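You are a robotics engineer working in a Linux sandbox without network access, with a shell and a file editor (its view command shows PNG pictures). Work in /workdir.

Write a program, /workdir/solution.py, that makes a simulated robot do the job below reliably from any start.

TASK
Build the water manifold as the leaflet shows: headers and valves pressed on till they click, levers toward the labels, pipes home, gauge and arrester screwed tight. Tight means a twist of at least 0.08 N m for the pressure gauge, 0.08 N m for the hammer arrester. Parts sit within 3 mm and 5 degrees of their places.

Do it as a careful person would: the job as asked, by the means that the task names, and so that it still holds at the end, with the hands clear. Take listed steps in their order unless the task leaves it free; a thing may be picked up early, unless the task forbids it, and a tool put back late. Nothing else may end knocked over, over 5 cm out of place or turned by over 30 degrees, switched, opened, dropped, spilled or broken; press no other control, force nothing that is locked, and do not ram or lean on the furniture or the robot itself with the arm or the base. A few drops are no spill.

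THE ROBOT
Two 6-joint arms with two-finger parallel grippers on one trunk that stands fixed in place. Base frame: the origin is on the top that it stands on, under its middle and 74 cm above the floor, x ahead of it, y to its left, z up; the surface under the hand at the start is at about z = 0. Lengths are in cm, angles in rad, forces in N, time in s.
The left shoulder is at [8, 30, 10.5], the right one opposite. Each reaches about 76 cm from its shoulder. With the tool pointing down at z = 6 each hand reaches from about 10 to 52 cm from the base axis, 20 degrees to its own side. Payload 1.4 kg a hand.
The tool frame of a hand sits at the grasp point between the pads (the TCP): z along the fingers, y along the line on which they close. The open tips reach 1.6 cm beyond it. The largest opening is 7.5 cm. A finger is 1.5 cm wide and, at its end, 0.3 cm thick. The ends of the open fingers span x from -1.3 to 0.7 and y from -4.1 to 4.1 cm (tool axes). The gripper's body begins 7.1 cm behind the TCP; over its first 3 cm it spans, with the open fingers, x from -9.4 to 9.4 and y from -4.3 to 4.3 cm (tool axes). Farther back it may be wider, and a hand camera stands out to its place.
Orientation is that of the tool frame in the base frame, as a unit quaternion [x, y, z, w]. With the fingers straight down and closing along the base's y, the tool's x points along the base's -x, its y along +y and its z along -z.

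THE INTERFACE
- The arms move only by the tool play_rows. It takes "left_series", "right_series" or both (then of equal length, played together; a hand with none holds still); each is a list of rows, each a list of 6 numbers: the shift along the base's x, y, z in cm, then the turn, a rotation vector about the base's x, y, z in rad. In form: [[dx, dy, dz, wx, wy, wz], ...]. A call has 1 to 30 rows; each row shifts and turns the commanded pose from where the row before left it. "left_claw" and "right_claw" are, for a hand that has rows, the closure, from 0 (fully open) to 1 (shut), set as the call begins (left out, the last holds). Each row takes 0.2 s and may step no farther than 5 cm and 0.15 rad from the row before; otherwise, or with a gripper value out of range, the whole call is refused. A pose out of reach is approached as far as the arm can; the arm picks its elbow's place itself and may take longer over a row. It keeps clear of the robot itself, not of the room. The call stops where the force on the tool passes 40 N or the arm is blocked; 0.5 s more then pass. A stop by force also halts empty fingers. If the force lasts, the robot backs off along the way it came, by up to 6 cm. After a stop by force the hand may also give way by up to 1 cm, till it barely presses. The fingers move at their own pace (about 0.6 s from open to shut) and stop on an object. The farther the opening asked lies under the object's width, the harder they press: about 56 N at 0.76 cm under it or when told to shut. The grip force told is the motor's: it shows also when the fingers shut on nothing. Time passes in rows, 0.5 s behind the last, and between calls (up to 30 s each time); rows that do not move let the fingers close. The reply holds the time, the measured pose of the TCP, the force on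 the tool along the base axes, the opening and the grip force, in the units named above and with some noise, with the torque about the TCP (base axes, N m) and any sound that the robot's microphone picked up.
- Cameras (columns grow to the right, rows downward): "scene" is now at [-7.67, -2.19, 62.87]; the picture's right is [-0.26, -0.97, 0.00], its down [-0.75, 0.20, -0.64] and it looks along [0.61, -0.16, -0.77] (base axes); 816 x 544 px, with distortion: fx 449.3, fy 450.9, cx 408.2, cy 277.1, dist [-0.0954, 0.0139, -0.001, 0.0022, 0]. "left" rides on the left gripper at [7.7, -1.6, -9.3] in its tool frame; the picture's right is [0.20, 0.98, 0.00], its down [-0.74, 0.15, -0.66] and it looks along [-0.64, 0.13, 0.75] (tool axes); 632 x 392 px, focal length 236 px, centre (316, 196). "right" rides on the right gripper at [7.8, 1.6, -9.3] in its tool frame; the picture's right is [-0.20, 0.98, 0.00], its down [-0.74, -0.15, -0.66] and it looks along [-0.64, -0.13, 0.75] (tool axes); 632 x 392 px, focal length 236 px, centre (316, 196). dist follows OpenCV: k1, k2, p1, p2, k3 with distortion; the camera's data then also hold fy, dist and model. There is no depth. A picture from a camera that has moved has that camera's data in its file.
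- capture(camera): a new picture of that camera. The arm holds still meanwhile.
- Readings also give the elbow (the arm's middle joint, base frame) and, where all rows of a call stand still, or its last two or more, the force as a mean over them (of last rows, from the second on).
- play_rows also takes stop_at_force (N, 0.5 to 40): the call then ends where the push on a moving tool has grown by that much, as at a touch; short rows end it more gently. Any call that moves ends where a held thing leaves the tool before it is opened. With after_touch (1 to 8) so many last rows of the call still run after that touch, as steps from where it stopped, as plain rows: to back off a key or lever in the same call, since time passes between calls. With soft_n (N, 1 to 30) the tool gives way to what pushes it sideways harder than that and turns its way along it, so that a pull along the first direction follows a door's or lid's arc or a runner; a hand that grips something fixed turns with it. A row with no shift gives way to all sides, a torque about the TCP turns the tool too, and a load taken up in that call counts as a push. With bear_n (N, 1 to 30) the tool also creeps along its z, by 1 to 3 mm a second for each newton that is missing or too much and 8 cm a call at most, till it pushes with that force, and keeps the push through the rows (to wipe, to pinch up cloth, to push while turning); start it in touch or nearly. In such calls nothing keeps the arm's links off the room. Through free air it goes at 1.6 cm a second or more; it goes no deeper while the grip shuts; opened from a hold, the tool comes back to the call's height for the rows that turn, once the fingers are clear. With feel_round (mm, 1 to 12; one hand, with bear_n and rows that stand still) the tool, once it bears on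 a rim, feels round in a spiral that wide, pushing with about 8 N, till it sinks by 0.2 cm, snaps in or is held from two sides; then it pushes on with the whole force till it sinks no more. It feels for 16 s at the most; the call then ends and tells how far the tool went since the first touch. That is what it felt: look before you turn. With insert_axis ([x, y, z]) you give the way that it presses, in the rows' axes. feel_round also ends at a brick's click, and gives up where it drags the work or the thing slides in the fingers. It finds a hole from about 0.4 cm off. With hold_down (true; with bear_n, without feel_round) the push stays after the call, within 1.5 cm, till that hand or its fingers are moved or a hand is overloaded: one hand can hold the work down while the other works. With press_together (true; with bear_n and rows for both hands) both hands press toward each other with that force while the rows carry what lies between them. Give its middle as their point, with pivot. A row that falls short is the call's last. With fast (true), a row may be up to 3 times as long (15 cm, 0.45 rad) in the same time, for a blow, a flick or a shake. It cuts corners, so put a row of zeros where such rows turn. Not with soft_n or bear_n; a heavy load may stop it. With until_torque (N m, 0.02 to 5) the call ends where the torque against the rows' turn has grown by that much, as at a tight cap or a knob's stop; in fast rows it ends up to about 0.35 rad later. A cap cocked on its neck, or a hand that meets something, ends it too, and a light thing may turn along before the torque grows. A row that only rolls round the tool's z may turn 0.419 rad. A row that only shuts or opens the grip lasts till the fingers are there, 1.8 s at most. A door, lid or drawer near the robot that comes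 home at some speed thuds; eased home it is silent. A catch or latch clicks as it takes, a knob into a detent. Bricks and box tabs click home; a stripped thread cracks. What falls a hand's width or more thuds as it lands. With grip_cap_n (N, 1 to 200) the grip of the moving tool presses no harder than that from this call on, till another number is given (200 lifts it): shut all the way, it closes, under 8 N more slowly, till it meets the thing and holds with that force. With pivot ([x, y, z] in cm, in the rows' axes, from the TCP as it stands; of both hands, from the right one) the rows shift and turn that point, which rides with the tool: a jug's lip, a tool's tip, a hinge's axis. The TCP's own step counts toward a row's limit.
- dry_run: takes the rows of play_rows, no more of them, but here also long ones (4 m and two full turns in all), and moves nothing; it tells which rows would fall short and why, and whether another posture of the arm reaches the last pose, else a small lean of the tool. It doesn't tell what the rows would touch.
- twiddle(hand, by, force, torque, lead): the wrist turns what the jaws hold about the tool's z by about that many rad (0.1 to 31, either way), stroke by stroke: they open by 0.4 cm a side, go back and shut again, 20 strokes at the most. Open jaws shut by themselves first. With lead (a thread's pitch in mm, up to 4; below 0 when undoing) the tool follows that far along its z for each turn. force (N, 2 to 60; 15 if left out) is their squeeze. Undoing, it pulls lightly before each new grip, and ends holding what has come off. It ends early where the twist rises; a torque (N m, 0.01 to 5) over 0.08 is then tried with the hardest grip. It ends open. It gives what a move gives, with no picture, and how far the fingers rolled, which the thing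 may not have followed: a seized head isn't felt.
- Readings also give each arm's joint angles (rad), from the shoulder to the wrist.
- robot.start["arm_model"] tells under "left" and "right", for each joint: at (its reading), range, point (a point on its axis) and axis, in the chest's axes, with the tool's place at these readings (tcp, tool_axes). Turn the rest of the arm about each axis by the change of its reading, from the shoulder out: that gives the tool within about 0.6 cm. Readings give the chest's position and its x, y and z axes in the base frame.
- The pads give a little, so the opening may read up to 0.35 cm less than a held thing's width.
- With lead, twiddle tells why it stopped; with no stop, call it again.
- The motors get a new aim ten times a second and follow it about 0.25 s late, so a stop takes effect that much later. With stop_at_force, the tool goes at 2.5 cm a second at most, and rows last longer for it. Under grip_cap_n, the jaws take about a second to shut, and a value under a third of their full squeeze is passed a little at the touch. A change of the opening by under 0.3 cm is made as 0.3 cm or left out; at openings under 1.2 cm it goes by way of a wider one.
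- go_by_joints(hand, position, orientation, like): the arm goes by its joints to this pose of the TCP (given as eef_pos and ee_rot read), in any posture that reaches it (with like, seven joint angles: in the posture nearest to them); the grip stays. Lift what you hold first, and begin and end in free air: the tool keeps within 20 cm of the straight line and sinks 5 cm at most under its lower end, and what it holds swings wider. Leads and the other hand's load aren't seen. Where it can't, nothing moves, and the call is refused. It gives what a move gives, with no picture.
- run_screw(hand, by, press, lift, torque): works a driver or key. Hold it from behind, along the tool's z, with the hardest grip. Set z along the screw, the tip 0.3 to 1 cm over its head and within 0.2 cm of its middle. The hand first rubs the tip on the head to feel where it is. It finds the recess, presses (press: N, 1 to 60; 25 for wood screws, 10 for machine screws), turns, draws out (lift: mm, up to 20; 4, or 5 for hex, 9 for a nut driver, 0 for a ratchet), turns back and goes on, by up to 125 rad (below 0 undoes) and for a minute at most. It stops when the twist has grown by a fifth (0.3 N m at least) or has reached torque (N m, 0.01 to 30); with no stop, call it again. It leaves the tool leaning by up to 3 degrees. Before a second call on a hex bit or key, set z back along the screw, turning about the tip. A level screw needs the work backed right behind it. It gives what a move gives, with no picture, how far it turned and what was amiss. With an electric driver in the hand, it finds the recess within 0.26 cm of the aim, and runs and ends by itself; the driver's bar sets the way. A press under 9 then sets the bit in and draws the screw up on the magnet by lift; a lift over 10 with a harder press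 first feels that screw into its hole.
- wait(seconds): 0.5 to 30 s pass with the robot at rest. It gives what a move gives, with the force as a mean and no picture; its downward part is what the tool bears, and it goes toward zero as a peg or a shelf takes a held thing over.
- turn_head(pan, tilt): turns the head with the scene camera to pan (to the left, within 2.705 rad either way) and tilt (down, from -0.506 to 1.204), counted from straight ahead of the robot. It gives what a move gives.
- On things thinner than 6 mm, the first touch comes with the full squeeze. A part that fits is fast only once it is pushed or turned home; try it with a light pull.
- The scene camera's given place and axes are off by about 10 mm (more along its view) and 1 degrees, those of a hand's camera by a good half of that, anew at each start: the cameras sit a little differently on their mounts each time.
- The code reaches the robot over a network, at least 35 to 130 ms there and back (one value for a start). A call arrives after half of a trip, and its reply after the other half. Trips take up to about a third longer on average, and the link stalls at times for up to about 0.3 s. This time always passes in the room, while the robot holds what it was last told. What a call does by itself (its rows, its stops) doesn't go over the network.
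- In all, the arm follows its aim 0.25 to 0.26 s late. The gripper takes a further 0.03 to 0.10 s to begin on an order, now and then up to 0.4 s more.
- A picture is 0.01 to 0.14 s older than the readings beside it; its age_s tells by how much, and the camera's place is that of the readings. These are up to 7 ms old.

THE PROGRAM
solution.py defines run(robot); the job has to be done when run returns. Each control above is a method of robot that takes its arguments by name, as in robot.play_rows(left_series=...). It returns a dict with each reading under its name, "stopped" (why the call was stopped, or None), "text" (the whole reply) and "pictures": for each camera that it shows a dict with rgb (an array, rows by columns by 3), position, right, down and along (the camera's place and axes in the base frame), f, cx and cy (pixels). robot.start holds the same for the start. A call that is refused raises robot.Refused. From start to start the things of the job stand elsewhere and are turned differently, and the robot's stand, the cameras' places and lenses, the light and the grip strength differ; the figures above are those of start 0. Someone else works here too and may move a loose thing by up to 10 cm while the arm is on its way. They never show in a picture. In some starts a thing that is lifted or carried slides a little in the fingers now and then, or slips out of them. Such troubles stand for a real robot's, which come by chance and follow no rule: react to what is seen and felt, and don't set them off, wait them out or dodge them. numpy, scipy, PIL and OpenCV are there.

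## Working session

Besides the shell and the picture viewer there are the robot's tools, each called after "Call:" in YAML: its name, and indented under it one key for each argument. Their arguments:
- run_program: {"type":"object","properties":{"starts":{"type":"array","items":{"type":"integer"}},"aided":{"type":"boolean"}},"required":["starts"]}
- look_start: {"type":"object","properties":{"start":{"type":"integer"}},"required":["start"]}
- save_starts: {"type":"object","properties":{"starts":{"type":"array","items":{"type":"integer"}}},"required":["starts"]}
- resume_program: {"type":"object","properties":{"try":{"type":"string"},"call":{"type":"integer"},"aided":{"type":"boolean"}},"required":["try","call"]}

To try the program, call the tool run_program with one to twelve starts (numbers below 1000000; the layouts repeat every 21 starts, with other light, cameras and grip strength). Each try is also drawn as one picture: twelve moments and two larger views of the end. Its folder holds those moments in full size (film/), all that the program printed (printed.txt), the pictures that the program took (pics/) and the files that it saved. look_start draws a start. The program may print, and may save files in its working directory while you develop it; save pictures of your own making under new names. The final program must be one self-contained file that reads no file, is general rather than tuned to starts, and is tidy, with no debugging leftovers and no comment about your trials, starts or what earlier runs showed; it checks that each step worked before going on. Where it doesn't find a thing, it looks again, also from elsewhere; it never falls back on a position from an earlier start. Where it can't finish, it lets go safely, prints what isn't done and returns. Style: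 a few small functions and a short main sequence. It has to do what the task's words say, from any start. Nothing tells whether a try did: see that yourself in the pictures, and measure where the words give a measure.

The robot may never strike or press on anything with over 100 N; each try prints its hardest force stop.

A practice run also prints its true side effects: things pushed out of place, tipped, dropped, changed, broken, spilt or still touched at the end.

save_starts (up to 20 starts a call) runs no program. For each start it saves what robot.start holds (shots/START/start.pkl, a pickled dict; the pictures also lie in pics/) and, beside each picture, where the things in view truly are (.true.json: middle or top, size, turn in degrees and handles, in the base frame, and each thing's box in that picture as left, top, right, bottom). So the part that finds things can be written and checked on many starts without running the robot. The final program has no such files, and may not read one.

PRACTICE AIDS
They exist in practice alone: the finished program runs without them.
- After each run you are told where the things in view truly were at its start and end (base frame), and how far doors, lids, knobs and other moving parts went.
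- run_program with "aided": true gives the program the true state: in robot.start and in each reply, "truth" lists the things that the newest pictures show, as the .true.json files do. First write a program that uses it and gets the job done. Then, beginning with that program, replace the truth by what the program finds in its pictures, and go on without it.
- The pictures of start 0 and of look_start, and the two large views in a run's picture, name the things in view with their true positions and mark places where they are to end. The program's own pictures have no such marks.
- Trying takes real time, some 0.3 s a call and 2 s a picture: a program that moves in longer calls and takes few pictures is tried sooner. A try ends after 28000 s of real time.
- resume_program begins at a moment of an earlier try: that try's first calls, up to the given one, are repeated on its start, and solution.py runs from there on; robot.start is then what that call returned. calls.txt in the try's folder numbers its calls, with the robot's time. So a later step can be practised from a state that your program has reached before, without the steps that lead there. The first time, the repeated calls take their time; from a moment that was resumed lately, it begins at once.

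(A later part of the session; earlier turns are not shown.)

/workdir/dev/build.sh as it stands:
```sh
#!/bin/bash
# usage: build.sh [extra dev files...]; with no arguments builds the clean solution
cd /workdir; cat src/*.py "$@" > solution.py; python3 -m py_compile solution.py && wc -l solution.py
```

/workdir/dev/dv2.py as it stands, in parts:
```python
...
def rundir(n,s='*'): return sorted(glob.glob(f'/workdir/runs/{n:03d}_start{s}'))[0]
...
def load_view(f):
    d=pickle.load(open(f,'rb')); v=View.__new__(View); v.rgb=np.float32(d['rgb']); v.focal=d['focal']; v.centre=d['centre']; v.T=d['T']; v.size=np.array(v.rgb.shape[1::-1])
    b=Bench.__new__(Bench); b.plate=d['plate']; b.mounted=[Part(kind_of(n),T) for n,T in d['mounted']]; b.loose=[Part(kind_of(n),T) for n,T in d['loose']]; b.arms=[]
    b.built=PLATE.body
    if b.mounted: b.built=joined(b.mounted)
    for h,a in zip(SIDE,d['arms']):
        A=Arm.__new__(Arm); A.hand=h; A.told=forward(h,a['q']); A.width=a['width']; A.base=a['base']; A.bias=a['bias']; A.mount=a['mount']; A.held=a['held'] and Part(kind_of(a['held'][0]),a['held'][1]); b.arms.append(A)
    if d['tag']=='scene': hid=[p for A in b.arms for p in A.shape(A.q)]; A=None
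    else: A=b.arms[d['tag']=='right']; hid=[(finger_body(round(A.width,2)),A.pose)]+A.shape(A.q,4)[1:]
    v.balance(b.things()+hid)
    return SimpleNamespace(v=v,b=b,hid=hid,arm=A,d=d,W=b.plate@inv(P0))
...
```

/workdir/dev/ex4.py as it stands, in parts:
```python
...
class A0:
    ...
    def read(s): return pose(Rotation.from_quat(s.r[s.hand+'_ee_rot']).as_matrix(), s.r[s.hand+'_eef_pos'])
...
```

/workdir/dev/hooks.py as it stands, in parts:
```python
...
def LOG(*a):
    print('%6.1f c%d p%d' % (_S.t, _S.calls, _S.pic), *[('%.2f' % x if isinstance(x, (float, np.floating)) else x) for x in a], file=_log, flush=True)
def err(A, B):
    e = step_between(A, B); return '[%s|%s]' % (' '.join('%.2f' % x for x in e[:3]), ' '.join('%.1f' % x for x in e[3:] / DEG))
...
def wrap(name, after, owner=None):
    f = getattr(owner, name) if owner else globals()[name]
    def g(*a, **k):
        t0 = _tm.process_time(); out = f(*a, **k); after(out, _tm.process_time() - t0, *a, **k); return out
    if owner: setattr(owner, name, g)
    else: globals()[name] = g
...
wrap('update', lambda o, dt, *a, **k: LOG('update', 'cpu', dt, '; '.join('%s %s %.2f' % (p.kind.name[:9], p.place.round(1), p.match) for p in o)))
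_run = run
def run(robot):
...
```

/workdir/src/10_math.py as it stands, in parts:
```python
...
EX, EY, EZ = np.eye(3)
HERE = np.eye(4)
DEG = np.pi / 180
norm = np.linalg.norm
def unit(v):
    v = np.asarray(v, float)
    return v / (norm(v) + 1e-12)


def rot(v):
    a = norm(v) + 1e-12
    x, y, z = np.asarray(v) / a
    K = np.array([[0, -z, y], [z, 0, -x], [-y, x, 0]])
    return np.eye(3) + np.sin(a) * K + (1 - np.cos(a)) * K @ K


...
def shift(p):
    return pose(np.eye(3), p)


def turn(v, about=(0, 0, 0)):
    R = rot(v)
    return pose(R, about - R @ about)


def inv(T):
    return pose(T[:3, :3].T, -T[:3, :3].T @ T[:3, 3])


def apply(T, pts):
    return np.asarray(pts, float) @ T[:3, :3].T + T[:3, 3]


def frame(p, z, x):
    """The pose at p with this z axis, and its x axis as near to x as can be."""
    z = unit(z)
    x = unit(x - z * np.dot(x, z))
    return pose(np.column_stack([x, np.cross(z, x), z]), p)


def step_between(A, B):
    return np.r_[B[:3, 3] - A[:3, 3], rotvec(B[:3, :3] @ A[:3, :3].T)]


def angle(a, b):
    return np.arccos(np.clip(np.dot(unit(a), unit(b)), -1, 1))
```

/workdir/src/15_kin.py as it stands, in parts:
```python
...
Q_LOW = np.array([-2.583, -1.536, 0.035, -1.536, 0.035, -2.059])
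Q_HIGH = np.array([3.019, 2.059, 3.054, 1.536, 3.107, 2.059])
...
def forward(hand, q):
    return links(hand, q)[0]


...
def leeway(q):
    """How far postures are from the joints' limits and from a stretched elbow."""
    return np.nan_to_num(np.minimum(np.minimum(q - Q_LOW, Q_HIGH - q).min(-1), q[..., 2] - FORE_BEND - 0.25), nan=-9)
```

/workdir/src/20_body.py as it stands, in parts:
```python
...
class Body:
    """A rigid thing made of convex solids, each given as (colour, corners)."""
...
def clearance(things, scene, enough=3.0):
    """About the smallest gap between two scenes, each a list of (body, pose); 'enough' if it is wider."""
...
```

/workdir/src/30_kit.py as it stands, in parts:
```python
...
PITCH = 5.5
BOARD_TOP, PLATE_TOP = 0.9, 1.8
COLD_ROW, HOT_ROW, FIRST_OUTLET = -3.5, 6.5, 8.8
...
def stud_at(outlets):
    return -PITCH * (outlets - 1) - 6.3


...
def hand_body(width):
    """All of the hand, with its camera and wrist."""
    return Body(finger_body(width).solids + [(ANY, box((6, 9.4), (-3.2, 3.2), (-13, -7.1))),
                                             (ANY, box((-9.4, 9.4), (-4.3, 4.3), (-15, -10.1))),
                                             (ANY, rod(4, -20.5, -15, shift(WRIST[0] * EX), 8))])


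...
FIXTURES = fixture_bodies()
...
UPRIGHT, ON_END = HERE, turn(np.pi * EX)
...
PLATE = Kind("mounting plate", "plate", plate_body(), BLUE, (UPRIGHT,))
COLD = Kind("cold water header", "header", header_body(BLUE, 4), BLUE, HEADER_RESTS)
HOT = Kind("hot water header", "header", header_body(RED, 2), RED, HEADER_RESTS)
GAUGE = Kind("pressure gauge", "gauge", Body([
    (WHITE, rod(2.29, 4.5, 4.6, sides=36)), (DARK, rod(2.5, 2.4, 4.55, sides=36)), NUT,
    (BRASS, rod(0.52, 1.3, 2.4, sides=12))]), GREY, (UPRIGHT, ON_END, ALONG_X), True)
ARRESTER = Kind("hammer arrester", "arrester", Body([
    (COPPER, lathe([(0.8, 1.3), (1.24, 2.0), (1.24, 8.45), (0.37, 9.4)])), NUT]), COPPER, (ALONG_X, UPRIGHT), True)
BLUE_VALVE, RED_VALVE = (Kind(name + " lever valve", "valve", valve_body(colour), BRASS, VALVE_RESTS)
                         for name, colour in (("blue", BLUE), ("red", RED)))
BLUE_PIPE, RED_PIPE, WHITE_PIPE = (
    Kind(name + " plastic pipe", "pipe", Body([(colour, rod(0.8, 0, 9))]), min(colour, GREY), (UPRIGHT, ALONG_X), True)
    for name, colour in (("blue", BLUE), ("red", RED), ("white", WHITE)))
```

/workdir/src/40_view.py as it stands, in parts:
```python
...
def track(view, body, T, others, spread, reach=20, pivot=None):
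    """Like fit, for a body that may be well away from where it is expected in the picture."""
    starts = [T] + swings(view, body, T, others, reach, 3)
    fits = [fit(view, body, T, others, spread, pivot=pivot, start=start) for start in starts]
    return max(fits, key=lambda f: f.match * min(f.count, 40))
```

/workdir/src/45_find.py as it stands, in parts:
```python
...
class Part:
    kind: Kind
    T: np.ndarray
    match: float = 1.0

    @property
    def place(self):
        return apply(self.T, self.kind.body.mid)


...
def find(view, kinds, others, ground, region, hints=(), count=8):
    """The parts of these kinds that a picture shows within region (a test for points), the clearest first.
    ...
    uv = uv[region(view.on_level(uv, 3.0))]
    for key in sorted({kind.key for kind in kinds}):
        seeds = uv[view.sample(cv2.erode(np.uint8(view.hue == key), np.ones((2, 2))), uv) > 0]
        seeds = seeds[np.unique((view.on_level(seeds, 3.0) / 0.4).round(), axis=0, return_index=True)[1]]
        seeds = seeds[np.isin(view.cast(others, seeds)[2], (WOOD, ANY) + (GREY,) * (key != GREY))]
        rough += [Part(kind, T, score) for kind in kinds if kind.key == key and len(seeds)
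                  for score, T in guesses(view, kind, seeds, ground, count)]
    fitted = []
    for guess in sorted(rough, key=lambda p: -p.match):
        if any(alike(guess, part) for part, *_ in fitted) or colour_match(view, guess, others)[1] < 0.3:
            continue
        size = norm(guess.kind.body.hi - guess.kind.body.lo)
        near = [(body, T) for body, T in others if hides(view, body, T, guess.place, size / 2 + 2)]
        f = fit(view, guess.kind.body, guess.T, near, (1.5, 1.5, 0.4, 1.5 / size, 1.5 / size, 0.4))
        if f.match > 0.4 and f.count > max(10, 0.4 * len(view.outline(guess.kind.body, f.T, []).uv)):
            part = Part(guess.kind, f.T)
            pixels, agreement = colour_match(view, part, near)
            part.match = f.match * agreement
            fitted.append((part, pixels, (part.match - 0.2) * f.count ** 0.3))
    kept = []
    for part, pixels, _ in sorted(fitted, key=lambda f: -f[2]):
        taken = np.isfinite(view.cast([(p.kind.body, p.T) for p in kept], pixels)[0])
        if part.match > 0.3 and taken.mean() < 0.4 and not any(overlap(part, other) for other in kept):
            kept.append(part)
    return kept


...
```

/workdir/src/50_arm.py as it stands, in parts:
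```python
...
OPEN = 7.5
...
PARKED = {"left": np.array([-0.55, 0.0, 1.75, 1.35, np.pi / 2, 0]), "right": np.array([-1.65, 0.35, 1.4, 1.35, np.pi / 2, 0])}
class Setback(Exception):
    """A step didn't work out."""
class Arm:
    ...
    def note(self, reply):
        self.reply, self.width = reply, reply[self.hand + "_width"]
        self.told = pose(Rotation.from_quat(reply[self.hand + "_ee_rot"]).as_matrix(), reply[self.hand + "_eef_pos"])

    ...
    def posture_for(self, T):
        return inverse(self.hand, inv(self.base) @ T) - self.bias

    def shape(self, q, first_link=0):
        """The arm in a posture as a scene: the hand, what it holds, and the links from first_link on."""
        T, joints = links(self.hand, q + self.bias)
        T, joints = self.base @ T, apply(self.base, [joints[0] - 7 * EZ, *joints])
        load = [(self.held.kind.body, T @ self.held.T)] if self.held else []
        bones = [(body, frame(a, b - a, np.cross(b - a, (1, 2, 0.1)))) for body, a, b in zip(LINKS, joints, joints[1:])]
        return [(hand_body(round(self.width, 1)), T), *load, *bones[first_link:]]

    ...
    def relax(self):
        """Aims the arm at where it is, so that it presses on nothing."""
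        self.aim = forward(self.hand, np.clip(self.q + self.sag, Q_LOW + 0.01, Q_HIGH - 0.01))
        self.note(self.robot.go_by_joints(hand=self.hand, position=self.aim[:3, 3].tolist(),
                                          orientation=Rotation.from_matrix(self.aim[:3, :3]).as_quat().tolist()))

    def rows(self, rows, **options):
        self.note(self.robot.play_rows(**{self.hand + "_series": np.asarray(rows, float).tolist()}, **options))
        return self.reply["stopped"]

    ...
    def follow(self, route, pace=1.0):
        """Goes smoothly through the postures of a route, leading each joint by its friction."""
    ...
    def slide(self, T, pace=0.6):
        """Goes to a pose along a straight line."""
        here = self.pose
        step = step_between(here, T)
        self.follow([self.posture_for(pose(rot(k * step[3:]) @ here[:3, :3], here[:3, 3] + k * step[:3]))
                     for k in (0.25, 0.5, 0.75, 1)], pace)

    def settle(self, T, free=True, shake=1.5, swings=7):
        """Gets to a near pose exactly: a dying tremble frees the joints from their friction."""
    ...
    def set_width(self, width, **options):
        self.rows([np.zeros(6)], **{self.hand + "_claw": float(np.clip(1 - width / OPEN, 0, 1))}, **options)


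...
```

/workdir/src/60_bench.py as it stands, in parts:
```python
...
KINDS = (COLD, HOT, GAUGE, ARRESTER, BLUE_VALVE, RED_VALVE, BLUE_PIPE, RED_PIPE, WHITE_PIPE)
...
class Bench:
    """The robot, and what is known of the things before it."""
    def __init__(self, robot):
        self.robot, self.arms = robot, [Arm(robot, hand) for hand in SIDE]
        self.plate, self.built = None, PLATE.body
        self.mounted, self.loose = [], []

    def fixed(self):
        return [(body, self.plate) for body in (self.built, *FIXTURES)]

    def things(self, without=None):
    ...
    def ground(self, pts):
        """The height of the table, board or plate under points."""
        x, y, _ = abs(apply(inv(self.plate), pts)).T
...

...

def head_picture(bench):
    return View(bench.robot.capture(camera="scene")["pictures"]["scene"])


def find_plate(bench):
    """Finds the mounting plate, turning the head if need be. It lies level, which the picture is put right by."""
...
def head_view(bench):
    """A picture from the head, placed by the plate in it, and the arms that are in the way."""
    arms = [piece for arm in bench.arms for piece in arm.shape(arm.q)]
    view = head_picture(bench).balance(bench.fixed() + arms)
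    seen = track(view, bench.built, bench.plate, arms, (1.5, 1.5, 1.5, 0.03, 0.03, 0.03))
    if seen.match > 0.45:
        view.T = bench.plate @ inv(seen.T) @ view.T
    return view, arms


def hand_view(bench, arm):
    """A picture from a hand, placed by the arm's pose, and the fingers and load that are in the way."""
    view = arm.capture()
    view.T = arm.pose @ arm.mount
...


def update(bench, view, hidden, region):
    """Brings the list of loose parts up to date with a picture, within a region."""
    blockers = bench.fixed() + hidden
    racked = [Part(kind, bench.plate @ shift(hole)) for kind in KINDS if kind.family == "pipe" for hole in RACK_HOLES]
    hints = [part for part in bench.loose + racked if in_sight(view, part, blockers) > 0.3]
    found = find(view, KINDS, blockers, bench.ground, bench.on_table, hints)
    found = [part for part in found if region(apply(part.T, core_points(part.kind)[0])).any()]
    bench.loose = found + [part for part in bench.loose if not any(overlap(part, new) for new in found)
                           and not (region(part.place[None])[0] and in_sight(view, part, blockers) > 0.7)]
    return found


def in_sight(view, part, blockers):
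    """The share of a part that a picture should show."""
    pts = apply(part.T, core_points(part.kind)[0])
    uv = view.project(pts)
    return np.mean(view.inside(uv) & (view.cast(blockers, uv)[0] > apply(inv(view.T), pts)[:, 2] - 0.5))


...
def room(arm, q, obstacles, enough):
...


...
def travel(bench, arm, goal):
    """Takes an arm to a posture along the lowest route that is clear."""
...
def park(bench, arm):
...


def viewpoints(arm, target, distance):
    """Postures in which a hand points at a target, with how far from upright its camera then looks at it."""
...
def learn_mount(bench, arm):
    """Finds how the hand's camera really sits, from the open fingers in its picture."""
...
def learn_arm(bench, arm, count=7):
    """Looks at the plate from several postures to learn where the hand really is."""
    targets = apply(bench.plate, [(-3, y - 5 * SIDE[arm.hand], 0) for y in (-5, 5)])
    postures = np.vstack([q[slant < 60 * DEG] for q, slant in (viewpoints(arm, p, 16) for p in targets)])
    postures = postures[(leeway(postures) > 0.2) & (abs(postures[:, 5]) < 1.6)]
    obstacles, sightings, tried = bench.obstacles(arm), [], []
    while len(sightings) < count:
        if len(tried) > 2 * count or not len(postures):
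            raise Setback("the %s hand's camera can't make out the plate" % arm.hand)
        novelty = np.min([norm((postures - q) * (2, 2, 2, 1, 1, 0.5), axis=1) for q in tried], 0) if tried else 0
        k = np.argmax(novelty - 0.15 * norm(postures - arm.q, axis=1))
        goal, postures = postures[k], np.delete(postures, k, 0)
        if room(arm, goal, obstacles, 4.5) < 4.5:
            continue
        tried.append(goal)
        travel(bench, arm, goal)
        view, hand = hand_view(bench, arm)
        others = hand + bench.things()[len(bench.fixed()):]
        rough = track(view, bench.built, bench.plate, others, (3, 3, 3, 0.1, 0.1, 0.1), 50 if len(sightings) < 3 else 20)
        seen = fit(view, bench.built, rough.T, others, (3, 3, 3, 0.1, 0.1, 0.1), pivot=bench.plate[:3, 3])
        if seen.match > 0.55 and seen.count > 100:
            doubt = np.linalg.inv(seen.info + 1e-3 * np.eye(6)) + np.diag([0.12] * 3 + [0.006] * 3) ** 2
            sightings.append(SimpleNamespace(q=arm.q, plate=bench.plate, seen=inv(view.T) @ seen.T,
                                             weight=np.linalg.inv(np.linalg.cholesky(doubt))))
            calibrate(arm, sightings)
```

```bash
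cd /workdir; python3 - <<'EOF'
s=open('src/45_find.py').read()
s=s.replace("    match: float = 1.0\n","    match: float = 1.0\n    seen_close: bool = False\n")
s=s.replace("fitted.append((part, pixels, (part.match - 0.2) * f.count ** 0.3))","fitted.append((part, pixels, (part.match - (0.1 if guess in hints else 0.2)) * f.count ** 0.3))")
s=s.replace("    for guess in sorted(rough, key=lambda p: -p.match):","    for guess in sorted(rough, key=lambda p: -p.match - (p in hints)):")
open('src/45_find.py','w').write(s)
s=open('src/60_bench.py').read()
s=s.replace('''        return [(body, self.plate) for body in (self.built, *FIXTURES)]
''','''        return [(body, self.plate) for body in (*FIXTURES, PLATE.body)] + [(p.kind.body, self.plate @ p.T) for p in self.mounted]

    def add(self, part):
        """Notes a part as mounted; its pose is in the plate's frame. Plate and headers are the cameras' landmark."""
        self.mounted.append(part)
        self.built = joined([p for p in self.mounted if p.kind.family == "header"])

    def before_landmark(self):
        return [(p.kind.body, self.plate @ p.T) for p in self.mounted if p.kind.family != "header"] + [
            (p.kind.body, p.T) for p in self.loose]
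''')
s=s.replace('''def head_picture''','''def joined(parts):
    return Body(PLATE.body.solids + [(colour, apply(p.T, pts)) for p in parts for colour, pts in p.kind.body.solids])


def head_picture''')
s=s.replace("track(view, bench.built, bench.plate, arms, (1.5","track(view, bench.built, bench.plate, arms + bench.before_landmark(), (1.5")
s=s.replace("others = hand + bench.things()[len(bench.fixed()):]","others = hand + bench.before_landmark()")
s=s.replace("def update(bench, view, hidden, region):","def update(bench, view, hidden, region, lost=None):")
s=s.replace('''within a region."""''','''within a region. Pipes are looked for in their rack
    and where they were last seen, unless their kind is the lost one."""''')
s=s.replace("found = find(view, KINDS, blockers,","kinds = [kind for kind in KINDS if bench.lacks(kind) and (kind.family != \"pipe\" or kind is lost)]\n    found = find(view, kinds, blockers,")
s=s.replace('''    def before_landmark''','''    def lacks(self, kind):
        return sum(p.kind is kind for p in self.mounted) < sum(seat.kind is kind for seat in SEATS)

    def before_landmark''')
open('src/60_bench.py','w').write(s)
EOF
sed -i 's/if b.mounted: b.built=joined(b.mounted)/b.built=joined([p for p in b.mounted if p.kind.family=="header"])/' dev/dv2.py
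cat > src/55_seats.py <<'EOF'
# ---------------------------------------------------------------- the job, in the leaflet's order

NUT_SEAT, VALVE_SEAT, PIPE_SEAT = 3.2, 3.35, 8.05
ENTRY = {"header": 2.72, "gauge": 1.15, "arrester": 1.15, "valve": 2.25, "pipe": 2.1}  # how far each goes in


def outlet(kind, row, number, height):
    return Part(kind, shift((row, FIRST_OUTLET - PITCH * number, height)))


SEATS = [outlet(HOT, HOT_ROW, 0, 0), outlet(COLD, COLD_ROW, 0, 0),
         Part(ARRESTER, shift((HOT_ROW, FIRST_OUTLET + stud_at(2), NUT_SEAT))),
         Part(GAUGE, shift((COLD_ROW, FIRST_OUTLET + stud_at(4), NUT_SEAT))),
         *(outlet(RED_VALVE, HOT_ROW, k, VALVE_SEAT) for k in range(2)),
         *(outlet(BLUE_VALVE, COLD_ROW, k, VALVE_SEAT) for k in range(4)),
         *(outlet(RED_PIPE, HOT_ROW, k, PIPE_SEAT) for k in range(2)),
         *(outlet(BLUE_PIPE, COLD_ROW, k, PIPE_SEAT) for k in range(3)), outlet(WHITE_PIPE, COLD_ROW, 3, PIPE_SEAT)]


EOF
cat > src/70_plan.py <<'EOF'
# ---------------------------------------------------------------- choosing grips

LIFT = 4.0
SCREWED = ("gauge", "arrester")
SPINS = np.array([turn(k * 30 * DEG * EZ) for k in range(12)])


def handles(kind):
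    """Where a kind may be gripped: middle, bearing of the closing line in degrees, width, cost, and whether it
    can be fitted by that grip."""
    if kind.family == "header":
        outlets, middle = (4, -8.6) if kind is COLD else (2, -3.2)
        return [((0, y, 1.6), 0, 2.8, 0.15 * abs(y - middle), abs(y - middle) < 3.5)
                for y in np.arange(0, 1 - PITCH * outlets, -PITCH / 2)] + [
            ((0, y, 4.6), 90, 1.56, 0.5 + 0.15 * abs(y - middle), False) for y in -PITCH * np.arange(outlets)]
    return {"gauge": [((0, 0, 3.5), 90, 5.0, 0, True), ((0, 0, 0.65), 90, 1.95, 0.6, False)],
            "arrester": [((0, 0, z), 90, 2.48, cost, z > 4) for z, cost in ((3.2, 0.4), (4.8, 0), (6.6, 0.1))],
            "pipe": [((0, 0, z), 90, 1.6, cost, z > 5) for z, cost in ((4, 0.2), (5.6, 0), (7.4, 0.1))],
            "valve": [((0, 0, 5.4), 90, 2.32, 0, True), ((-0.53, 0, 4.8), 0, 3.38, 0, False), ((-0.53, 0, 3.5), 0, 3.38, 0.1, False),
                      *(((0, 0, 5.4), bearing, 2.32, 0.5, False) for bearing in (60, 120)),
                      *(((0, 0, 1.4), bearing, 2.32, 0.8, False) for bearing in (0, 45, 90, 135))]}[kind.family]


@lru_cache(None)
def grips(kind):
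    """All the ways to hold a kind: the tool's pose in the part's frame, the handle's middle and width, a cost."""
    found = []
    for (middle, bearing, width, cost, fits), flip, lean, depth in product(
            handles(kind), (1, -1), range(-180, 180, 10), (-0.4, 0.3, 0.8)):
        y = flip * rot(bearing * DEG * EZ)[:, 0]
        z = rot(lean * DEG * y) @ -EZ
        T = frame(middle - depth * z, z, np.cross(y, z))
        fits = fits and abs(lean) <= (0 if kind.family in SCREWED else 45)
        if clearance([(hand_body(round(width + 0.5, 1)), T)], [(kind.body, HERE)], 0.1) >= 0.1:
            found.append(SimpleNamespace(T=T, middle=middle, width=width, fits=fits, cost=cost + 0.4 * (depth + 0.4)))
    return found


def same_poses(part):
    """The poses that a part can't be told apart in."""
    flips = [HERE, turn(np.pi * EX, part.kind.body.mid)] if part.kind.family == "pipe" else [HERE]
    return [part.T @ flip @ spin for flip in flips for spin in (SPINS if part.kind.round else [HERE])]


def resting_places(bench, part, count=10):
    """Poses, with their costs, in which a part may be put down for a new grip: on free and level spots."""
    spots = apply(bench.plate, [(x, y, 0) for x in (-22, -13.7, -7, 0, 7) for y in range(-42, 43, 6)])
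    spots[:, 2] = bench.ground(spots)
    things = bench.things(part)[2:]
    free = np.min([body.gap(apply(inv(T), spots + EZ), 10) for body, T in things], 0)
    cost = 0.15 * np.maximum(8 - free, 0) + 0.01 * norm(spots - part.place, axis=1)
    cost += 0.02 * norm(spots - apply(bench.plate, (-12, -4, 0)), axis=1) + 99 * (free < 3)
    rests = [(R, 0 if R is UPRIGHT else 0.5) for R in part.kind.rests if R is not ON_END]
    return [(shift(spots[k]) @ spin @ shift(-apply(R, part.kind.body.mid) * (1, 1, 0) - apply(R, part.kind.body.verts)[:, 2].min() * EZ) @ R,
             cost[k] + extra) for k in np.argsort(cost)[:count] for R, extra in rests for spin in SPINS]


def grip_costs(arm, kind, T, floor, least_leeway):
    """What each grip costs an arm on a part at T, going only by its reach and by a level floor."""
    tools = T @ grip_arrays(kind)[0]
    tilt, slope = np.arccos(np.clip(-tools[:, 2, 2], -1, 1)), abs(tools[:, 2, 1])
    ok = (tilt < 62 * DEG) & (slope < 0.6) & ((tools[:, 2] @ HAND_CORNERS).min(1) > floor - 0.05)
    spare = np.minimum(leeway(arm.posture_for(tools[ok])), leeway(arm.posture_for(shift(LIFT * EZ) @ tools[ok])) + 0.03)
    cost = np.full(len(tools), np.inf, np.float32)
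    cost[ok] = np.where(spare > least_leeway, 5 * np.maximum(0.25 - spare, 0), np.inf)
    return cost + grip_arrays(kind)[1] / 2 + 0.6 * (tilt / (45 * DEG)) ** 2 + 3 * slope ** 2


@lru_cache(None)
def grip_arrays(kind):
    return np.array([g.T for g in grips(kind)]), np.array([g.cost for g in grips(kind)])


HAND_CORNERS = np.c_[hand_body(3.5).verts, np.ones(len(hand_body(3.5).verts))][ConvexHull(hand_body(3.5).verts).vertices].T


def opening(bench, arm, part, T, grip):
    """How wide the fingers may be on their way down to a grip on a part at T, and the room that this leaves."""
    obstacles, best = bench.obstacles(arm, part), (None, 0.2)
    for width in (round(min(OPEN, grip.width + extra), 1) for extra in (2.0, 1.0)):
        hands = [(hand_body(width), shift(height * EZ) @ T @ grip.T) for height in (0, LIFT / 2, LIFT)]
        if clearance(hands[:1], obstacles[:2], 0.05) < 0.05 or clearance(hands, [(part.kind.body, T)], 0.15) < 0.15:
            continue
        gap = clearance(hands + arm.shape(arm.posture_for(T @ grip.T))[-2:], obstacles[2:], 1.0)
        gap = min(gap, (width - grip.width) / 2)
        if gap > best[1]:
            best = width, gap
        if gap >= 0.5:
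            break
    return best


def rests_well(bench, part, T):
    """Whether a part put down at T would be on one level and clear of everything."""
    corners = apply(T, part.kind.body.verts)
    around = np.vstack([corners + 0.8 * way for way in (EX, -EX, EY, -EY)])
    return np.ptp(bench.ground(around)) == 0 and clearance([(part.kind.body, T)], bench.things(part)[2:], 1.5) >= 1.5


def plan(bench, part, seat):
    """The first move of the best way to get a part to its seat, by as many as three grips; None if there is none."""
    kind, ways = part.kind, grips(part.kind)
    starts, ends = same_poses(part), same_poses(Part(kind, bench.plate @ seat.T))[:len(SPINS)]
    places = [(T, 0) for T in starts] + resting_places(bench, part) + [(T, 0) for T in ends]
    number = np.arange(len(places))
    is_start, is_end = number < len(starts), number >= len(places) - len(ends)
    floors = np.where(is_end, PLATE_TOP, [apply(T, kind.body.verts)[:, 2].min() for T, _ in places])
    cost = np.array([np.concatenate([grip_costs(arm, kind, T, floor, 0.07 if ours else 0.15) for arm in bench.arms]) + extra / 2
                     for (T, extra), floor, ours in zip(places, floors, is_start | is_end)], np.float32)
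    cost[np.ix_(is_end, [not grip.fits for grip in ways] * 2)] = np.inf
    checked = {}
    for _ in range(600):
        moves = cheapest_moves(cost, is_start, is_end)
        if not moves:
            return None
        unchecked = [(p, g) for a, g, b in moves for p in (a, b) if (p, g) not in checked]
        if not unchecked:
            a, g, b = moves[0]
            return SimpleNamespace(arm=bench.arms[g // len(ways)], grip=ways[g % len(ways)], start=places[a][0], goal=places[b][0],
                                   width=checked[a, g], release=checked[b, g], final=is_end[b], cost=cost[a, g], steps=len(moves))
        for p, g in unchecked:
            if not (is_start[p] or is_end[p] or rests_well(bench, part, places[p][0])):
                cost[p] = np.inf
                break
            checked[p, g], gap = opening(bench, bench.arms[g // len(ways)], part, places[p][0], ways[g % len(ways)])
            cost[p, g] += 0.8 * (1 - gap) if checked[p, g] else np.inf
    return None


def cheapest_moves(cost, is_start, is_end):
    """The cheapest chain of (place, grip, next place) from a start to an end; cost has a row for each place."""
    onward, tables = np.where(is_end, 0, np.inf).astype(np.float32), []
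    for _ in range(3):
        by_grip = (cost[np.isfinite(onward)] + onward[np.isfinite(onward), None]).min(0)
        tables.append((onward, by_grip))
        from_place = (cost + by_grip).min(1) + 2
        onward = np.where(is_end, 0, np.where(is_start, np.inf, from_place)).astype(np.float32)
    place, moves = np.argmin(np.where(is_start, from_place, np.inf)), []
    while np.isfinite(from_place[is_start].min()) and not is_end[place]:
        onward, by_grip = tables.pop()
        grip = np.argmin(cost[place] + by_grip)
        moves.append((place, grip, np.argmin(cost[:, grip] + onward)))
        place = moves[-1][2]
    return moves


EOF
cat > dev/p1.py <<'EOF'
exec(open('/workdir/dev/dv2.py').read())
def desc(m,part):
    if not m: return 'NONE'
    T=m.start@m.grip.T; G=m.goal@m.grip.T
    return '%s steps %d h%s w%.1f/%.1f tilt %.0f->%.0f to %s up%.0f cost %.1f'%(m.arm.hand,m.steps,np.round(m.grip.middle,1),m.width,m.release,angle(T[:3,2],-EZ)/DEG,angle(G[:3,2],-EZ)/DEG,m.goal[:3,3].round(0),m.goal[2,2],m.cost)
if __name__=='__main__':
  for k in KINDS[:5]+KINDS[6:7]: t0=time.time(); print(k.name,len(grips(k)),round(time.time()-t0,1),end='; ')
  for s in sys.argv[1:]:
    X=load_view(rundir(9,s)+'/view032.pkl'); b=X.b
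    for a in b.arms: a.told=forward(a.hand,PARKED[a.hand])
    b.loose=[]
    for n in (5,14,16,17,27,28,29,30,31,32):
        Y=load_view(rundir(9,s)+'/view%03d.pkl'%n); c=None if n==5 else apply(Y.arm.pose,(-1,0,12))
        update(b,Y.v,Y.hid,(lambda p:np.ones(len(p),bool)) if n==5 else (lambda p:norm(p[:,:2]-c[:2],axis=1)<12))
    print('\nstart',s)
    for seat in SEATS:
        c=[p for p in b.loose if p.kind is seat.kind]
        if not c: print(' no',seat.kind.name); b.add(seat); continue
        part=c[0]
        for i in range(4):
            t0=time.time(); m=plan(b,part,seat); print(' ',seat.kind.name[:12],part.place.round(0),desc(m,part),'cpu %.1f'%(time.time()-t0))
            if not m or m.final: break
            part.T=m.goal
        b.loose.remove(part); b.add(seat)
EOF
python3 dev/p1.py 20
```

```text
cold water header 915 1.8; hot water header 531 0.7; pressure gauge 304 0.2; hammer arrester 620 0.2; blue lever valve 1278 0.8; blue plastic pipe 618 0.2; 
start 20
  hot water he [49. 35.  2.] left steps 2 h[ 0.  -0.   4.6] w3.6/3.6 tilt 43->60 to [25. -6.  1.] up1 cost 1.3 cpu 0.4
  hot water he [25. -3.  4.] right steps 1 h[ 0.  -5.5  1.6] w4.8/4.8 tilt 10->10 to [45. -0.  2.] up1 cost 1.1 cpu 0.3
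  cold water h [38. 14.  4.] left steps 1 h[ 0.  -8.2  1.6] w4.8/4.8 tilt 21->20 to [35. -0.  2.] up1 cost 0.4 cpu 0.5
  hammer arres [54. 27.  2.] NONE cpu 0.2
  pressure gau [13.  3.  2.] left steps 3 h[0.  0.  3.5] w7.0/7.0 tilt 40->50 to [17. -7.  2.] up0 cost 0.7 cpu 0.7
  pressure gau [17. -9.  2.] right steps 2 h[0.  0.  3.5] w7.0/7.0 tilt 40->50 to [17. -9.  0.] up1 cost 0.6 cpu 0.4
  pressure gau [17. -9.  2.] right steps 1 h[0.  0.  3.5] w7.0/7.0 tilt 0->0 to [ 35. -23.   5.] up1 cost 0.0 cpu 0.2
  red lever va [ 41. -54.   2.] NONE cpu 1.2
  red lever va [ 37. -47.   2.] NONE cpu 0.4
  blue lever v [ 28. -45.   2.] NONE cpu 0.3
  blue lever v [ 31. -54.   2.] NONE cpu 0.6
  blue lever v [ 34. -33.   4.] right steps 1 h[0.  0.  5.4] w4.3/4.3 tilt 10->10 to [ 35. -11.   5.] up1 cost 0.0 cpu 0.3
  blue lever v [ 23. -20.   2.] NONE cpu 0.4
  red plastic  [ 51. -46.   5.] right steps 1 h[0.  0.  5.6] w3.6/3.6 tilt 32->30 to [45. -0. 10.] up1 cost 0.3 cpu 0.6
  red plastic  [ 50. -40.   5.] right steps 1 h[0.  0.  7.4] w3.6/3.6 tilt 31->30 to [45. -6. 10.] up1 cost 0.3 cpu 0.5
  blue plastic [ 43. -46.   5.] right steps 1 h[0.  0.  5.6] w3.6/3.6 tilt 20->20 to [35. -0. 10.] up1 cost 0.1 cpu 0.2
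  blue plastic [ 44. -40.   5.] right steps 1 h[0.  0.  5.6] w3.6/3.6 tilt 21->20 to [35. -6. 10.] up1 cost 0.1 cpu 0.3
  blue plastic [ 43. -34.   5.] right steps 1 h[0.  0.  5.6] w3.6/3.6 tilt 18->20 to [ 35. -11.  10.] up1 cost 0.1 cpu 0.3
  white plasti [ 51. -34.   5.] right steps 1 h[0.  0.  5.6] w3.6/3.6 tilt 20->20 to [ 35. -17.  10.] up1 cost 0.1 cpu 0.5
```

```bash
cd /workdir; python3 - <<'EOF'
s=open('src/70_plan.py').read()
s=s.replace('''"valve": [((0, 0, 5.4), 90, 2.32, 0, True), ((-0.53, 0, 4.8), 0, 3.38, 0, False), ((-0.53, 0, 3.5), 0, 3.38, 0.1, False),''','''"valve": [((0, 0, 5.4), 90, 2.32, 0, True),
                      *(((-0.53, 0.01 * -bearing, z), bearing, 3.42, 0, False) for z in (3.6, 4.9) for bearing in (-10, 10)),''')
open('src/70_plan.py','w').write(s)
s=open('src/60_bench.py').read()
s=s.replace('''    bench.loose = found +''','''    for part in found:
        part.T = grounded(bench, view, part)
    bench.loose = found +''')
s=s.replace('''def in_sight''','''def grounded(bench, view, part):
    """A part's pose, moved along the line of sight until it touches what it rests on."""
    corners, ray = apply(part.T, part.kind.body.verts), unit(part.place - view.T[:3, 3])
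    height = (corners[:, 2] - bench.ground(corners + 0.15 * (part.place - corners))).min()
    return shift(ray * height / max(-ray[2], 0.5)) @ part.T if abs(height) < 0.7 else part.T


def in_sight''')
open('src/60_bench.py','w').write(s)
EOF
python3 dev/p1.py 20 13 | grep -v plast
```

```text
start 20
  hot water he [49. 35.  2.] left steps 2 h[ 0.  -0.   4.6] w3.6/3.6 tilt 43->60 to [25. -6.  1.] up1 cost 1.3 cpu 0.3
  hot water he [25. -3.  4.] right steps 1 h[ 0.  -5.5  1.6] w4.8/4.8 tilt 10->10 to [45. -0.  2.] up1 cost 1.1 cpu 0.3
  cold water h [38. 14.  4.] left steps 1 h[ 0.  -8.2  1.6] w4.8/4.8 tilt 21->20 to [35. -0.  2.] up1 cost 0.4 cpu 0.4
  hammer arres [54. 27.  2.] NONE cpu 0.2
  pressure gau [13.  3.  2.] left steps 3 h[0.  0.  3.5] w7.0/7.0 tilt 40->50 to [17. -7.  2.] up0 cost 0.7 cpu 0.6
  pressure gau [17. -9.  2.] right steps 2 h[0.  0.  3.5] w7.0/7.0 tilt 40->50 to [17. -9.  0.] up1 cost 0.6 cpu 0.4
  pressure gau [17. -9.  2.] right steps 1 h[0.  0.  3.5] w7.0/7.0 tilt 0->0 to [ 35. -23.   5.] up1 cost 0.0 cpu 0.2
  red lever va [ 40. -54.   2.] right steps 2 h[-0.5 -0.1  3.6] w5.4/5.4 tilt 30->50 to [ 17. -10.   0.] up1 cost 0.6 cpu 1.4
  red lever va [17. -9.  3.] left steps 1 h[0.  0.  5.4] w4.3/4.3 tilt 30->30 to [45. -0.  5.] up1 cost 0.3 cpu 0.4
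  red lever va [ 37. -47.   2.] right steps 3 h[-0.5 -0.1  4.9] w4.4/5.4 tilt 3->3 to [20. -9.  1.] up0 cost 0.7 cpu 1.1
  red lever va [17. -9.  1.] left steps 2 h[-0.5 -0.1  3.6] w5.4/5.4 tilt 40->50 to [16. -9.  0.] up1 cost 0.7 cpu 0.6
  red lever va [17. -9.  3.] right steps 1 h[0.  0.  5.4] w4.3/4.3 tilt 20->20 to [45. -6.  5.] up1 cost 0.1 cpu 0.4
  blue lever v [ 28. -45.   2.] right steps 3 h[-0.5 -0.1  4.9] w5.4/5.4 tilt 11->10 to [20. -9.  1.] up0 cost 0.6 cpu 1.0
  blue lever v [17. -9.  1.] left steps 2 h[-0.5 -0.1  3.6] w5.4/5.4 tilt 40->50 to [16. -9.  0.] up1 cost 0.7 cpu 0.7
  blue lever v [17. -9.  3.] right steps 1 h[0.  0.  5.4] w4.3/4.3 tilt 20->20 to [35. -0.  5.] up1 cost 0.1 cpu 0.4
  blue lever v [ 31. -54.   2.] right steps 3 h[-0.5 -0.1  3.6] w5.4/5.4 tilt 10->3 to [20. -9.  1.] up0 cost 0.3 cpu 1.2
  blue lever v [17. -9.  1.] left steps 2 h[-0.5 -0.1  3.6] w5.4/5.4 tilt 40->50 to [16. -9.  0.] up1 cost 0.7 cpu 0.6
  blue lever v [17. -9.  3.] right steps 1 h[0.  0.  5.4] w4.3/4.3 tilt 20->20 to [35. -6.  5.] up1 cost 0.1 cpu 0.4
  blue lever v [ 34. -33.   4.] right steps 1 h[0.  0.  5.4] w4.3/4.3 tilt 10->10 to [ 35. -11.   5.] up1 cost 0.0 cpu 0.4
  blue lever v [ 23. -20.   2.] right steps 2 h[-0.5 -0.1  3.6] w5.4/5.4 tilt 40->50 to [ 17. -15.   0.] up1 cost 1.1 cpu 0.6
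  blue lever v [ 17. -15.   3.] right steps 1 h[0.  0.  5.4] w4.3/4.3 tilt 10->10 to [ 35. -17.   5.] up1 cost 0.0 cpu 0.4

start 13
  hot water he [31. 23.  3.] left steps 2 h[ 0.  -0.   4.6] w3.6/3.6 tilt 40->50 to [41. 18.  1.] up1 cost 1.1 cpu 0.9
  hot water he [43. 20.  4.] left steps 1 h[ 0.  -2.8  1.6] w4.8/3.8 tilt 30->30 to [42. -1.  2.] up1 cost 0.5 cpu 0.4
  cold water h [39. 33.  4.] left steps 1 h[ 0.  -8.2  1.6] w4.8/4.8 tilt 21->20 to [32. -1.  2.] up1 cost 0.4 cpu 0.4
 no hammer arrester
  pressure gau [19.  2.  3.] right steps 1 h[0.  0.  3.5] w7.0/7.0 tilt 1->0 to [ 33. -24.   5.] up1 cost 0.0 cpu 0.2
  red lever va [ 35. -51.   2.] right steps 2 h[-0.5 -0.1  3.6] w4.4/5.4 tilt 40->50 to [ 14. -17.   0.] up1 cost 1.2 cpu 0.5
  red lever va [ 14. -16.   3.] left steps 1 h[0.  0.  5.4] w4.3/4.3 tilt 30->30 to [42. -1.  5.] up1 cost 0.3 cpu 0.4
 no red lever valve
  blue lever v [ 19. -57.   1.] right steps 3 h[-0.5 -0.1  3.6] w4.4/5.4 tilt 5->3 to [ 17. -16.   1.] up0 cost 0.7 cpu 0.7
  blue lever v [ 14. -16.   1.] right steps 2 h[-0.5 -0.1  3.6] w5.4/5.4 tilt 40->50 to [ 14. -17.   0.] up1 cost 0.7 cpu 0.5
  blue lever v [ 14. -16.   3.] left steps 1 h[0.  0.  5.4] w4.3/4.3 tilt 20->20 to [32. -1.  5.] up1 cost 0.1 cpu 0.4
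  blue lever v [ 34. -34.   2.] NONE cpu 1.2
  blue lever v [ 14. -33.   1.] NONE cpu 1.0
  blue lever v [ 23. -29.   2.] right steps 2 h[-0.5 -0.1  4.9] w4.4/5.4 tilt 40->50 to [ 15. -16.   0.] up1 cost 1.2 cpu 0.4
  blue lever v [ 14. -16.   3.] right steps 1 h[0.  0.  5.4] w4.3/4.3 tilt 10->10 to [ 33. -18.   5.] up1 cost 0.0 cpu 0.4
```

```bash
cd /workdir; cat > src/80_steps.py <<'EOF'
# ---------------------------------------------------------------- looking for parts

def anywhere(pts):
    return np.ones(len(pts), bool)


def take_turn(bench, arm):
    park(bench, bench.arms[arm is bench.arms[0]])


def survey(bench, lost=None):
    for arm in bench.arms:
        park(bench, arm)
    update(bench, *head_view(bench), anywhere, lost)


def inspect(bench, spot, lost=None, distance=12):
    """Looks at a spot from close by, from a side that hasn't been tried lately."""
    arm = bench.arms[int(spot[1] < -3)]
    take_turn(bench, arm)
    if arm.width < OPEN - 0.3:
        arm.set_width(OPEN)
    postures, slant = viewpoints(arm, spot, distance)
    cost = slant + 0.2 * norm(postures - arm.q, axis=1)
    for q in bench.looked_from[-4:]:
        cost += np.maximum(0.8 - norm(postures - q, axis=1), 0)
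    obstacles = bench.obstacles(arm)
    goal = next((q for q in postures[np.argsort(cost)] if room(arm, q, obstacles, 2.5) >= 2.5), None)
    if goal is None:
        raise Setback("no place to look from")
    bench.looked_from.append(goal)
    travel(bench, arm, goal)
    for part in update(bench, *hand_view(bench, arm), lambda pts: norm((pts - spot)[:, :2], axis=1) < 14, lost):
        part.seen_close = norm((part.place - spot)[:2]) < 8 and part.match > 0.45


# ---------------------------------------------------------------- handling parts

def pick(bench, part, move):
    arm, grip, body = move.arm, move.grip, part.kind.body
    take_turn(bench, arm)
    arm.set_width(move.width)
    travel(bench, arm, arm.posture_for(shift(LIFT * EZ) @ move.start @ grip.T))
    view, hand = hand_view(bench, arm)
    seen = track(view, body, move.start, bench.things(part) + hand, (0.5, 0.5, 0.05, 0.03, 0.03, 0.1))
    moved = step_between(move.start @ shift(grip.middle), seen.T @ shift(grip.middle))
    if seen.match < 0.45 or norm(moved[:3]) > 1.2 or norm(moved[3:]) > 0.25:
        part.seen_close = False
        raise Setback("the %s isn't where it was" % part.kind.name)
    part.T, part.seen_close = seen.T, False
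    arm.follow([arm.posture_for(shift(height * EZ) @ part.T @ grip.T) for height in (LIFT * 0.7, LIFT * 0.35, 0.3)], 0.6)
    arm.settle(part.T @ grip.T, False, 1.2, 4)
    arm.set_width(0)
    if abs(arm.width - grip.width + 0.1) > 0.5:
        let_go(bench, arm, move.width)
        raise Setback("the fingers missed the %s" % part.kind.name)
    off = step_between(HERE, inv(arm.pose) @ part.T @ grip.T)
    bench.loose.remove(part)
    arm.held = Part(part.kind, shift(off[:3] * (1, 0, 1)) @ turn(off[4] * EY) @ inv(grip.T))
    arm.slide(shift(LIFT * EZ) @ arm.pose)


def look_at_load(bench, arm, view, hand):
    """Sees how the part sits in the fingers now."""
    held, camera = arm.held, view.T
    view.T = arm.mount
    seen = track(view, held.kind.body, held.T, [(hand[0][0], HERE)], (0.1, 0.03, 0.1, 0.02, 0.03, 0.03))
    view.T = camera
    if arm.width < 0.8 or seen.match < 0.3:
        raise Setback("the %s has slipped" % held.kind.name)
    held.T = seen.T


def let_go(bench, arm, width):
    arm.set_width(width)
    arm.held = None
    above = np.clip(arm.posture_for(shift(LIFT * EZ) @ arm.pose), Q_LOW, Q_HIGH)
    arm.follow([arm.posture_for(shift(k * LIFT * EZ) @ arm.pose) for k in (0.3, 0.6)] + [above], 0.6)


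def put_down(bench, arm, move):
    travel(bench, arm, arm.posture_for(shift(LIFT * EZ) @ move.goal @ move.grip.T))
    look_at_load(bench, arm, *hand_view(bench, arm))
    tool = move.goal @ inv(arm.held.T)
    arm.slide(shift(0.8 * EZ) @ tool)
    arm.settle(shift(-0.3 * EZ) @ tool, False, 1.2, 5)
    bench.loose.append(Part(arm.held.kind, move.goal, seen_close=True))
    let_go(bench, arm, move.release)


def seat_as_seen(bench, arm, seat):
    """The tool's pose that would seat the held part, going by one picture of both."""
    view, hand = hand_view(bench, arm)
    look_at_load(bench, arm, view, hand)
    seen = track(view, bench.built, bench.plate, hand + bench.before_landmark(), (0.3, 0.3, 0.3, 0.01, 0.01, 0.01), 12)
    if seen.match < 0.4:
        raise Setback("the plate can't be made out")
    return seen.T @ inv(bench.plate) @ seat @ inv(arm.held.T)


def line_up(bench, arm, seat):
    """Brings the held part to just above its seat; returns the tool's pose for the seated part."""
    gate = shift((ENTRY[arm.held.kind.family] + 0.7) * EZ)
    for _ in range(4):
        tool = seat_as_seen(bench, arm, seat)
        off = step_between(gate @ tool @ arm.held.T, arm.pose @ arm.held.T)
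        if norm(off[:2]) < 0.15 and abs(off[2]) < 0.4 and norm(off[3:]) < 1.5 * DEG:
            break
        arm.settle(gate @ tool, True, 1.3, 5)
    return tool


def height_over(arm, tool):
    return (arm.pose @ arm.held.T - tool @ arm.held.T)[2, 3]


def press_home(bench, arm, tool):
    for _ in range(9):
        arm.rows([(0, 0, -0.5, 0, 0, 0)] * 2)
        LOG("  press", "h", height_over(arm, tool), err(tool, arm.pose), arm.reply[arm.hand + "_force"], arm.width)
        if arm.reply["stopped"] or "click" in arm.reply["text"] or arm.reply[arm.hand + "_force"][2] > 33:
            break
    hand_view(bench, arm)
    arm.relax()


def screw_home(bench, arm, tool):
    for _ in range(3):
        arm.note(bench.robot.twiddle(hand=arm.hand, by=12, force=15, torque=0.2, lead=1.5))
        LOG("  twiddle", "h", height_over(arm, tool), err(tool, arm.pose), arm.reply[arm.hand + "_force"], arm.width, arm.reply["stopped"])
        hand_view(bench, arm)
    arm.relax()


def fit_on(bench, arm, move, seat):
    travel(bench, arm, arm.posture_for(shift(LIFT * EZ) @ move.goal @ move.grip.T))
    tool = line_up(bench, arm, move.goal)
    arm.settle(shift(-0.3 * EZ) @ tool, False, 1.2, 7)
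    LOG("  down", "h", height_over(arm, tool), err(tool, arm.pose), arm.reply[arm.hand + "_force"])
    hand_view(bench, arm)
    (screw_home if seat.kind.family in SCREWED else press_home)(bench, arm, tool)
    bench.add(seat)
    let_go(bench, arm, move.release)
    hand_view(bench, arm)


EOF
sed -i 's/self.mounted, self.loose = \[\], \[\]/self.mounted, self.loose, self.looked_from = [], [], []/' src/60_bench.py
cat > src/90_main.py <<'EOF'
# ---------------------------------------------------------------- the job

def advance(bench, seat):
    """Does the next thing toward filling a seat."""
    for part in sorted((p for p in bench.loose if p.kind is seat.kind), key=lambda p: (not p.seen_close, -p.T[2, 2] ** 2)):
        if not part.seen_close:
            return inspect(bench, part.place)
        move = plan(bench, part, seat)
        if move:
            pick(bench, part, move)
            return fit_on(bench, move.arm, move, seat) if move.final else put_down(bench, move.arm, move)
    raise Setback("no %s can be gripped" % seat.kind.name)


def run(robot):
    bench = Bench(robot)
    find_plate(bench)
    update(bench, *head_view(bench), anywhere)
    for arm in bench.arms:
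        learn_mount(bench, arm)
    survey(bench)
    for arm in bench.arms:
        take_turn(bench, arm)
        learn_arm(bench, arm)
    for seat in SEATS:
        for _ in range(8):
            try:
                advance(bench, seat)
            except Setback as trouble:
                print(trouble)
                LOG("SETBACK", trouble)
                if any(arm.held for arm in bench.arms):
                    return
            if seat in bench.mounted:
                break
EOF
python3 - <<'EOF'
s=open('/workdir/dev/hooks.py').read()
s=s.replace("_run = run","""def _desc(m):
    if not m: return 'NONE'
    T = m.start @ m.grip.T; G = m.goal @ m.grip.T
    return '%s steps %d h%s w%.1f/%.1f tilt %.0f->%.0f to %s up%.0f cost %.1f' % (m.arm.hand, m.steps, np.round(m.grip.middle, 1), m.width, m.release, angle(T[:3, 2], -EZ) / DEG, angle(G[:3, 2], -EZ) / DEG, m.goal[:3, 3].round(0), m.goal[2, 2], m.cost)
wrap('plan', lambda o, dt, b, part, seat, *a: LOG('PLAN', part.kind.name, part.place, _desc(o), 'cpu', dt))
wrap('set_width', lambda o, dt, arm, w, **k: LOG(' width', w, '->', arm.width, 'grip', arm.reply[arm.hand + '_finger_force']), Arm)
def _true_of(kind, near):
    W = _S.bench.plate @ inv(shift((36.3, -10, PLATE_TOP)))
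    c = [(norm(apply(W, t['centre']) - near), apply(W, t['centre']), t) for t in _S.truth or [] if t['name'] == kind.name]
    return min(c, key=lambda x: x[0]) if c else None
def _held(o, dt, b, arm, *a):
    p = apply(arm.pose @ arm.held.T, arm.held.kind.body.mid); t = _true_of(arm.held.kind, p)
    if t: LOG('   held est-true', p - t[1], 'true', t[2]['centre'], 'yaw', t[2]['yaw'], 'tilt', t[2]['tilt'])
wrap('look_at_load', _held)
def _left(o, dt, b, arm, move, seat):
    p = apply(b.plate @ seat.T, seat.kind.body.mid); t = _true_of(seat.kind, p)
    if t: LOG('DONE', seat.kind.name, 'true-seat', t[1] - p, 'true', t[2]['centre'], 'yaw', t[2]['yaw'], 'tilt', t[2]['tilt'], t[2]['foot_top_z'])
wrap('fit_on', _left)
_run = run""")
open('/workdir/dev/hooks.py','w').write(s)
EOF
dev/build.sh dev/hooks.py
```

```text
1387 solution.py
```

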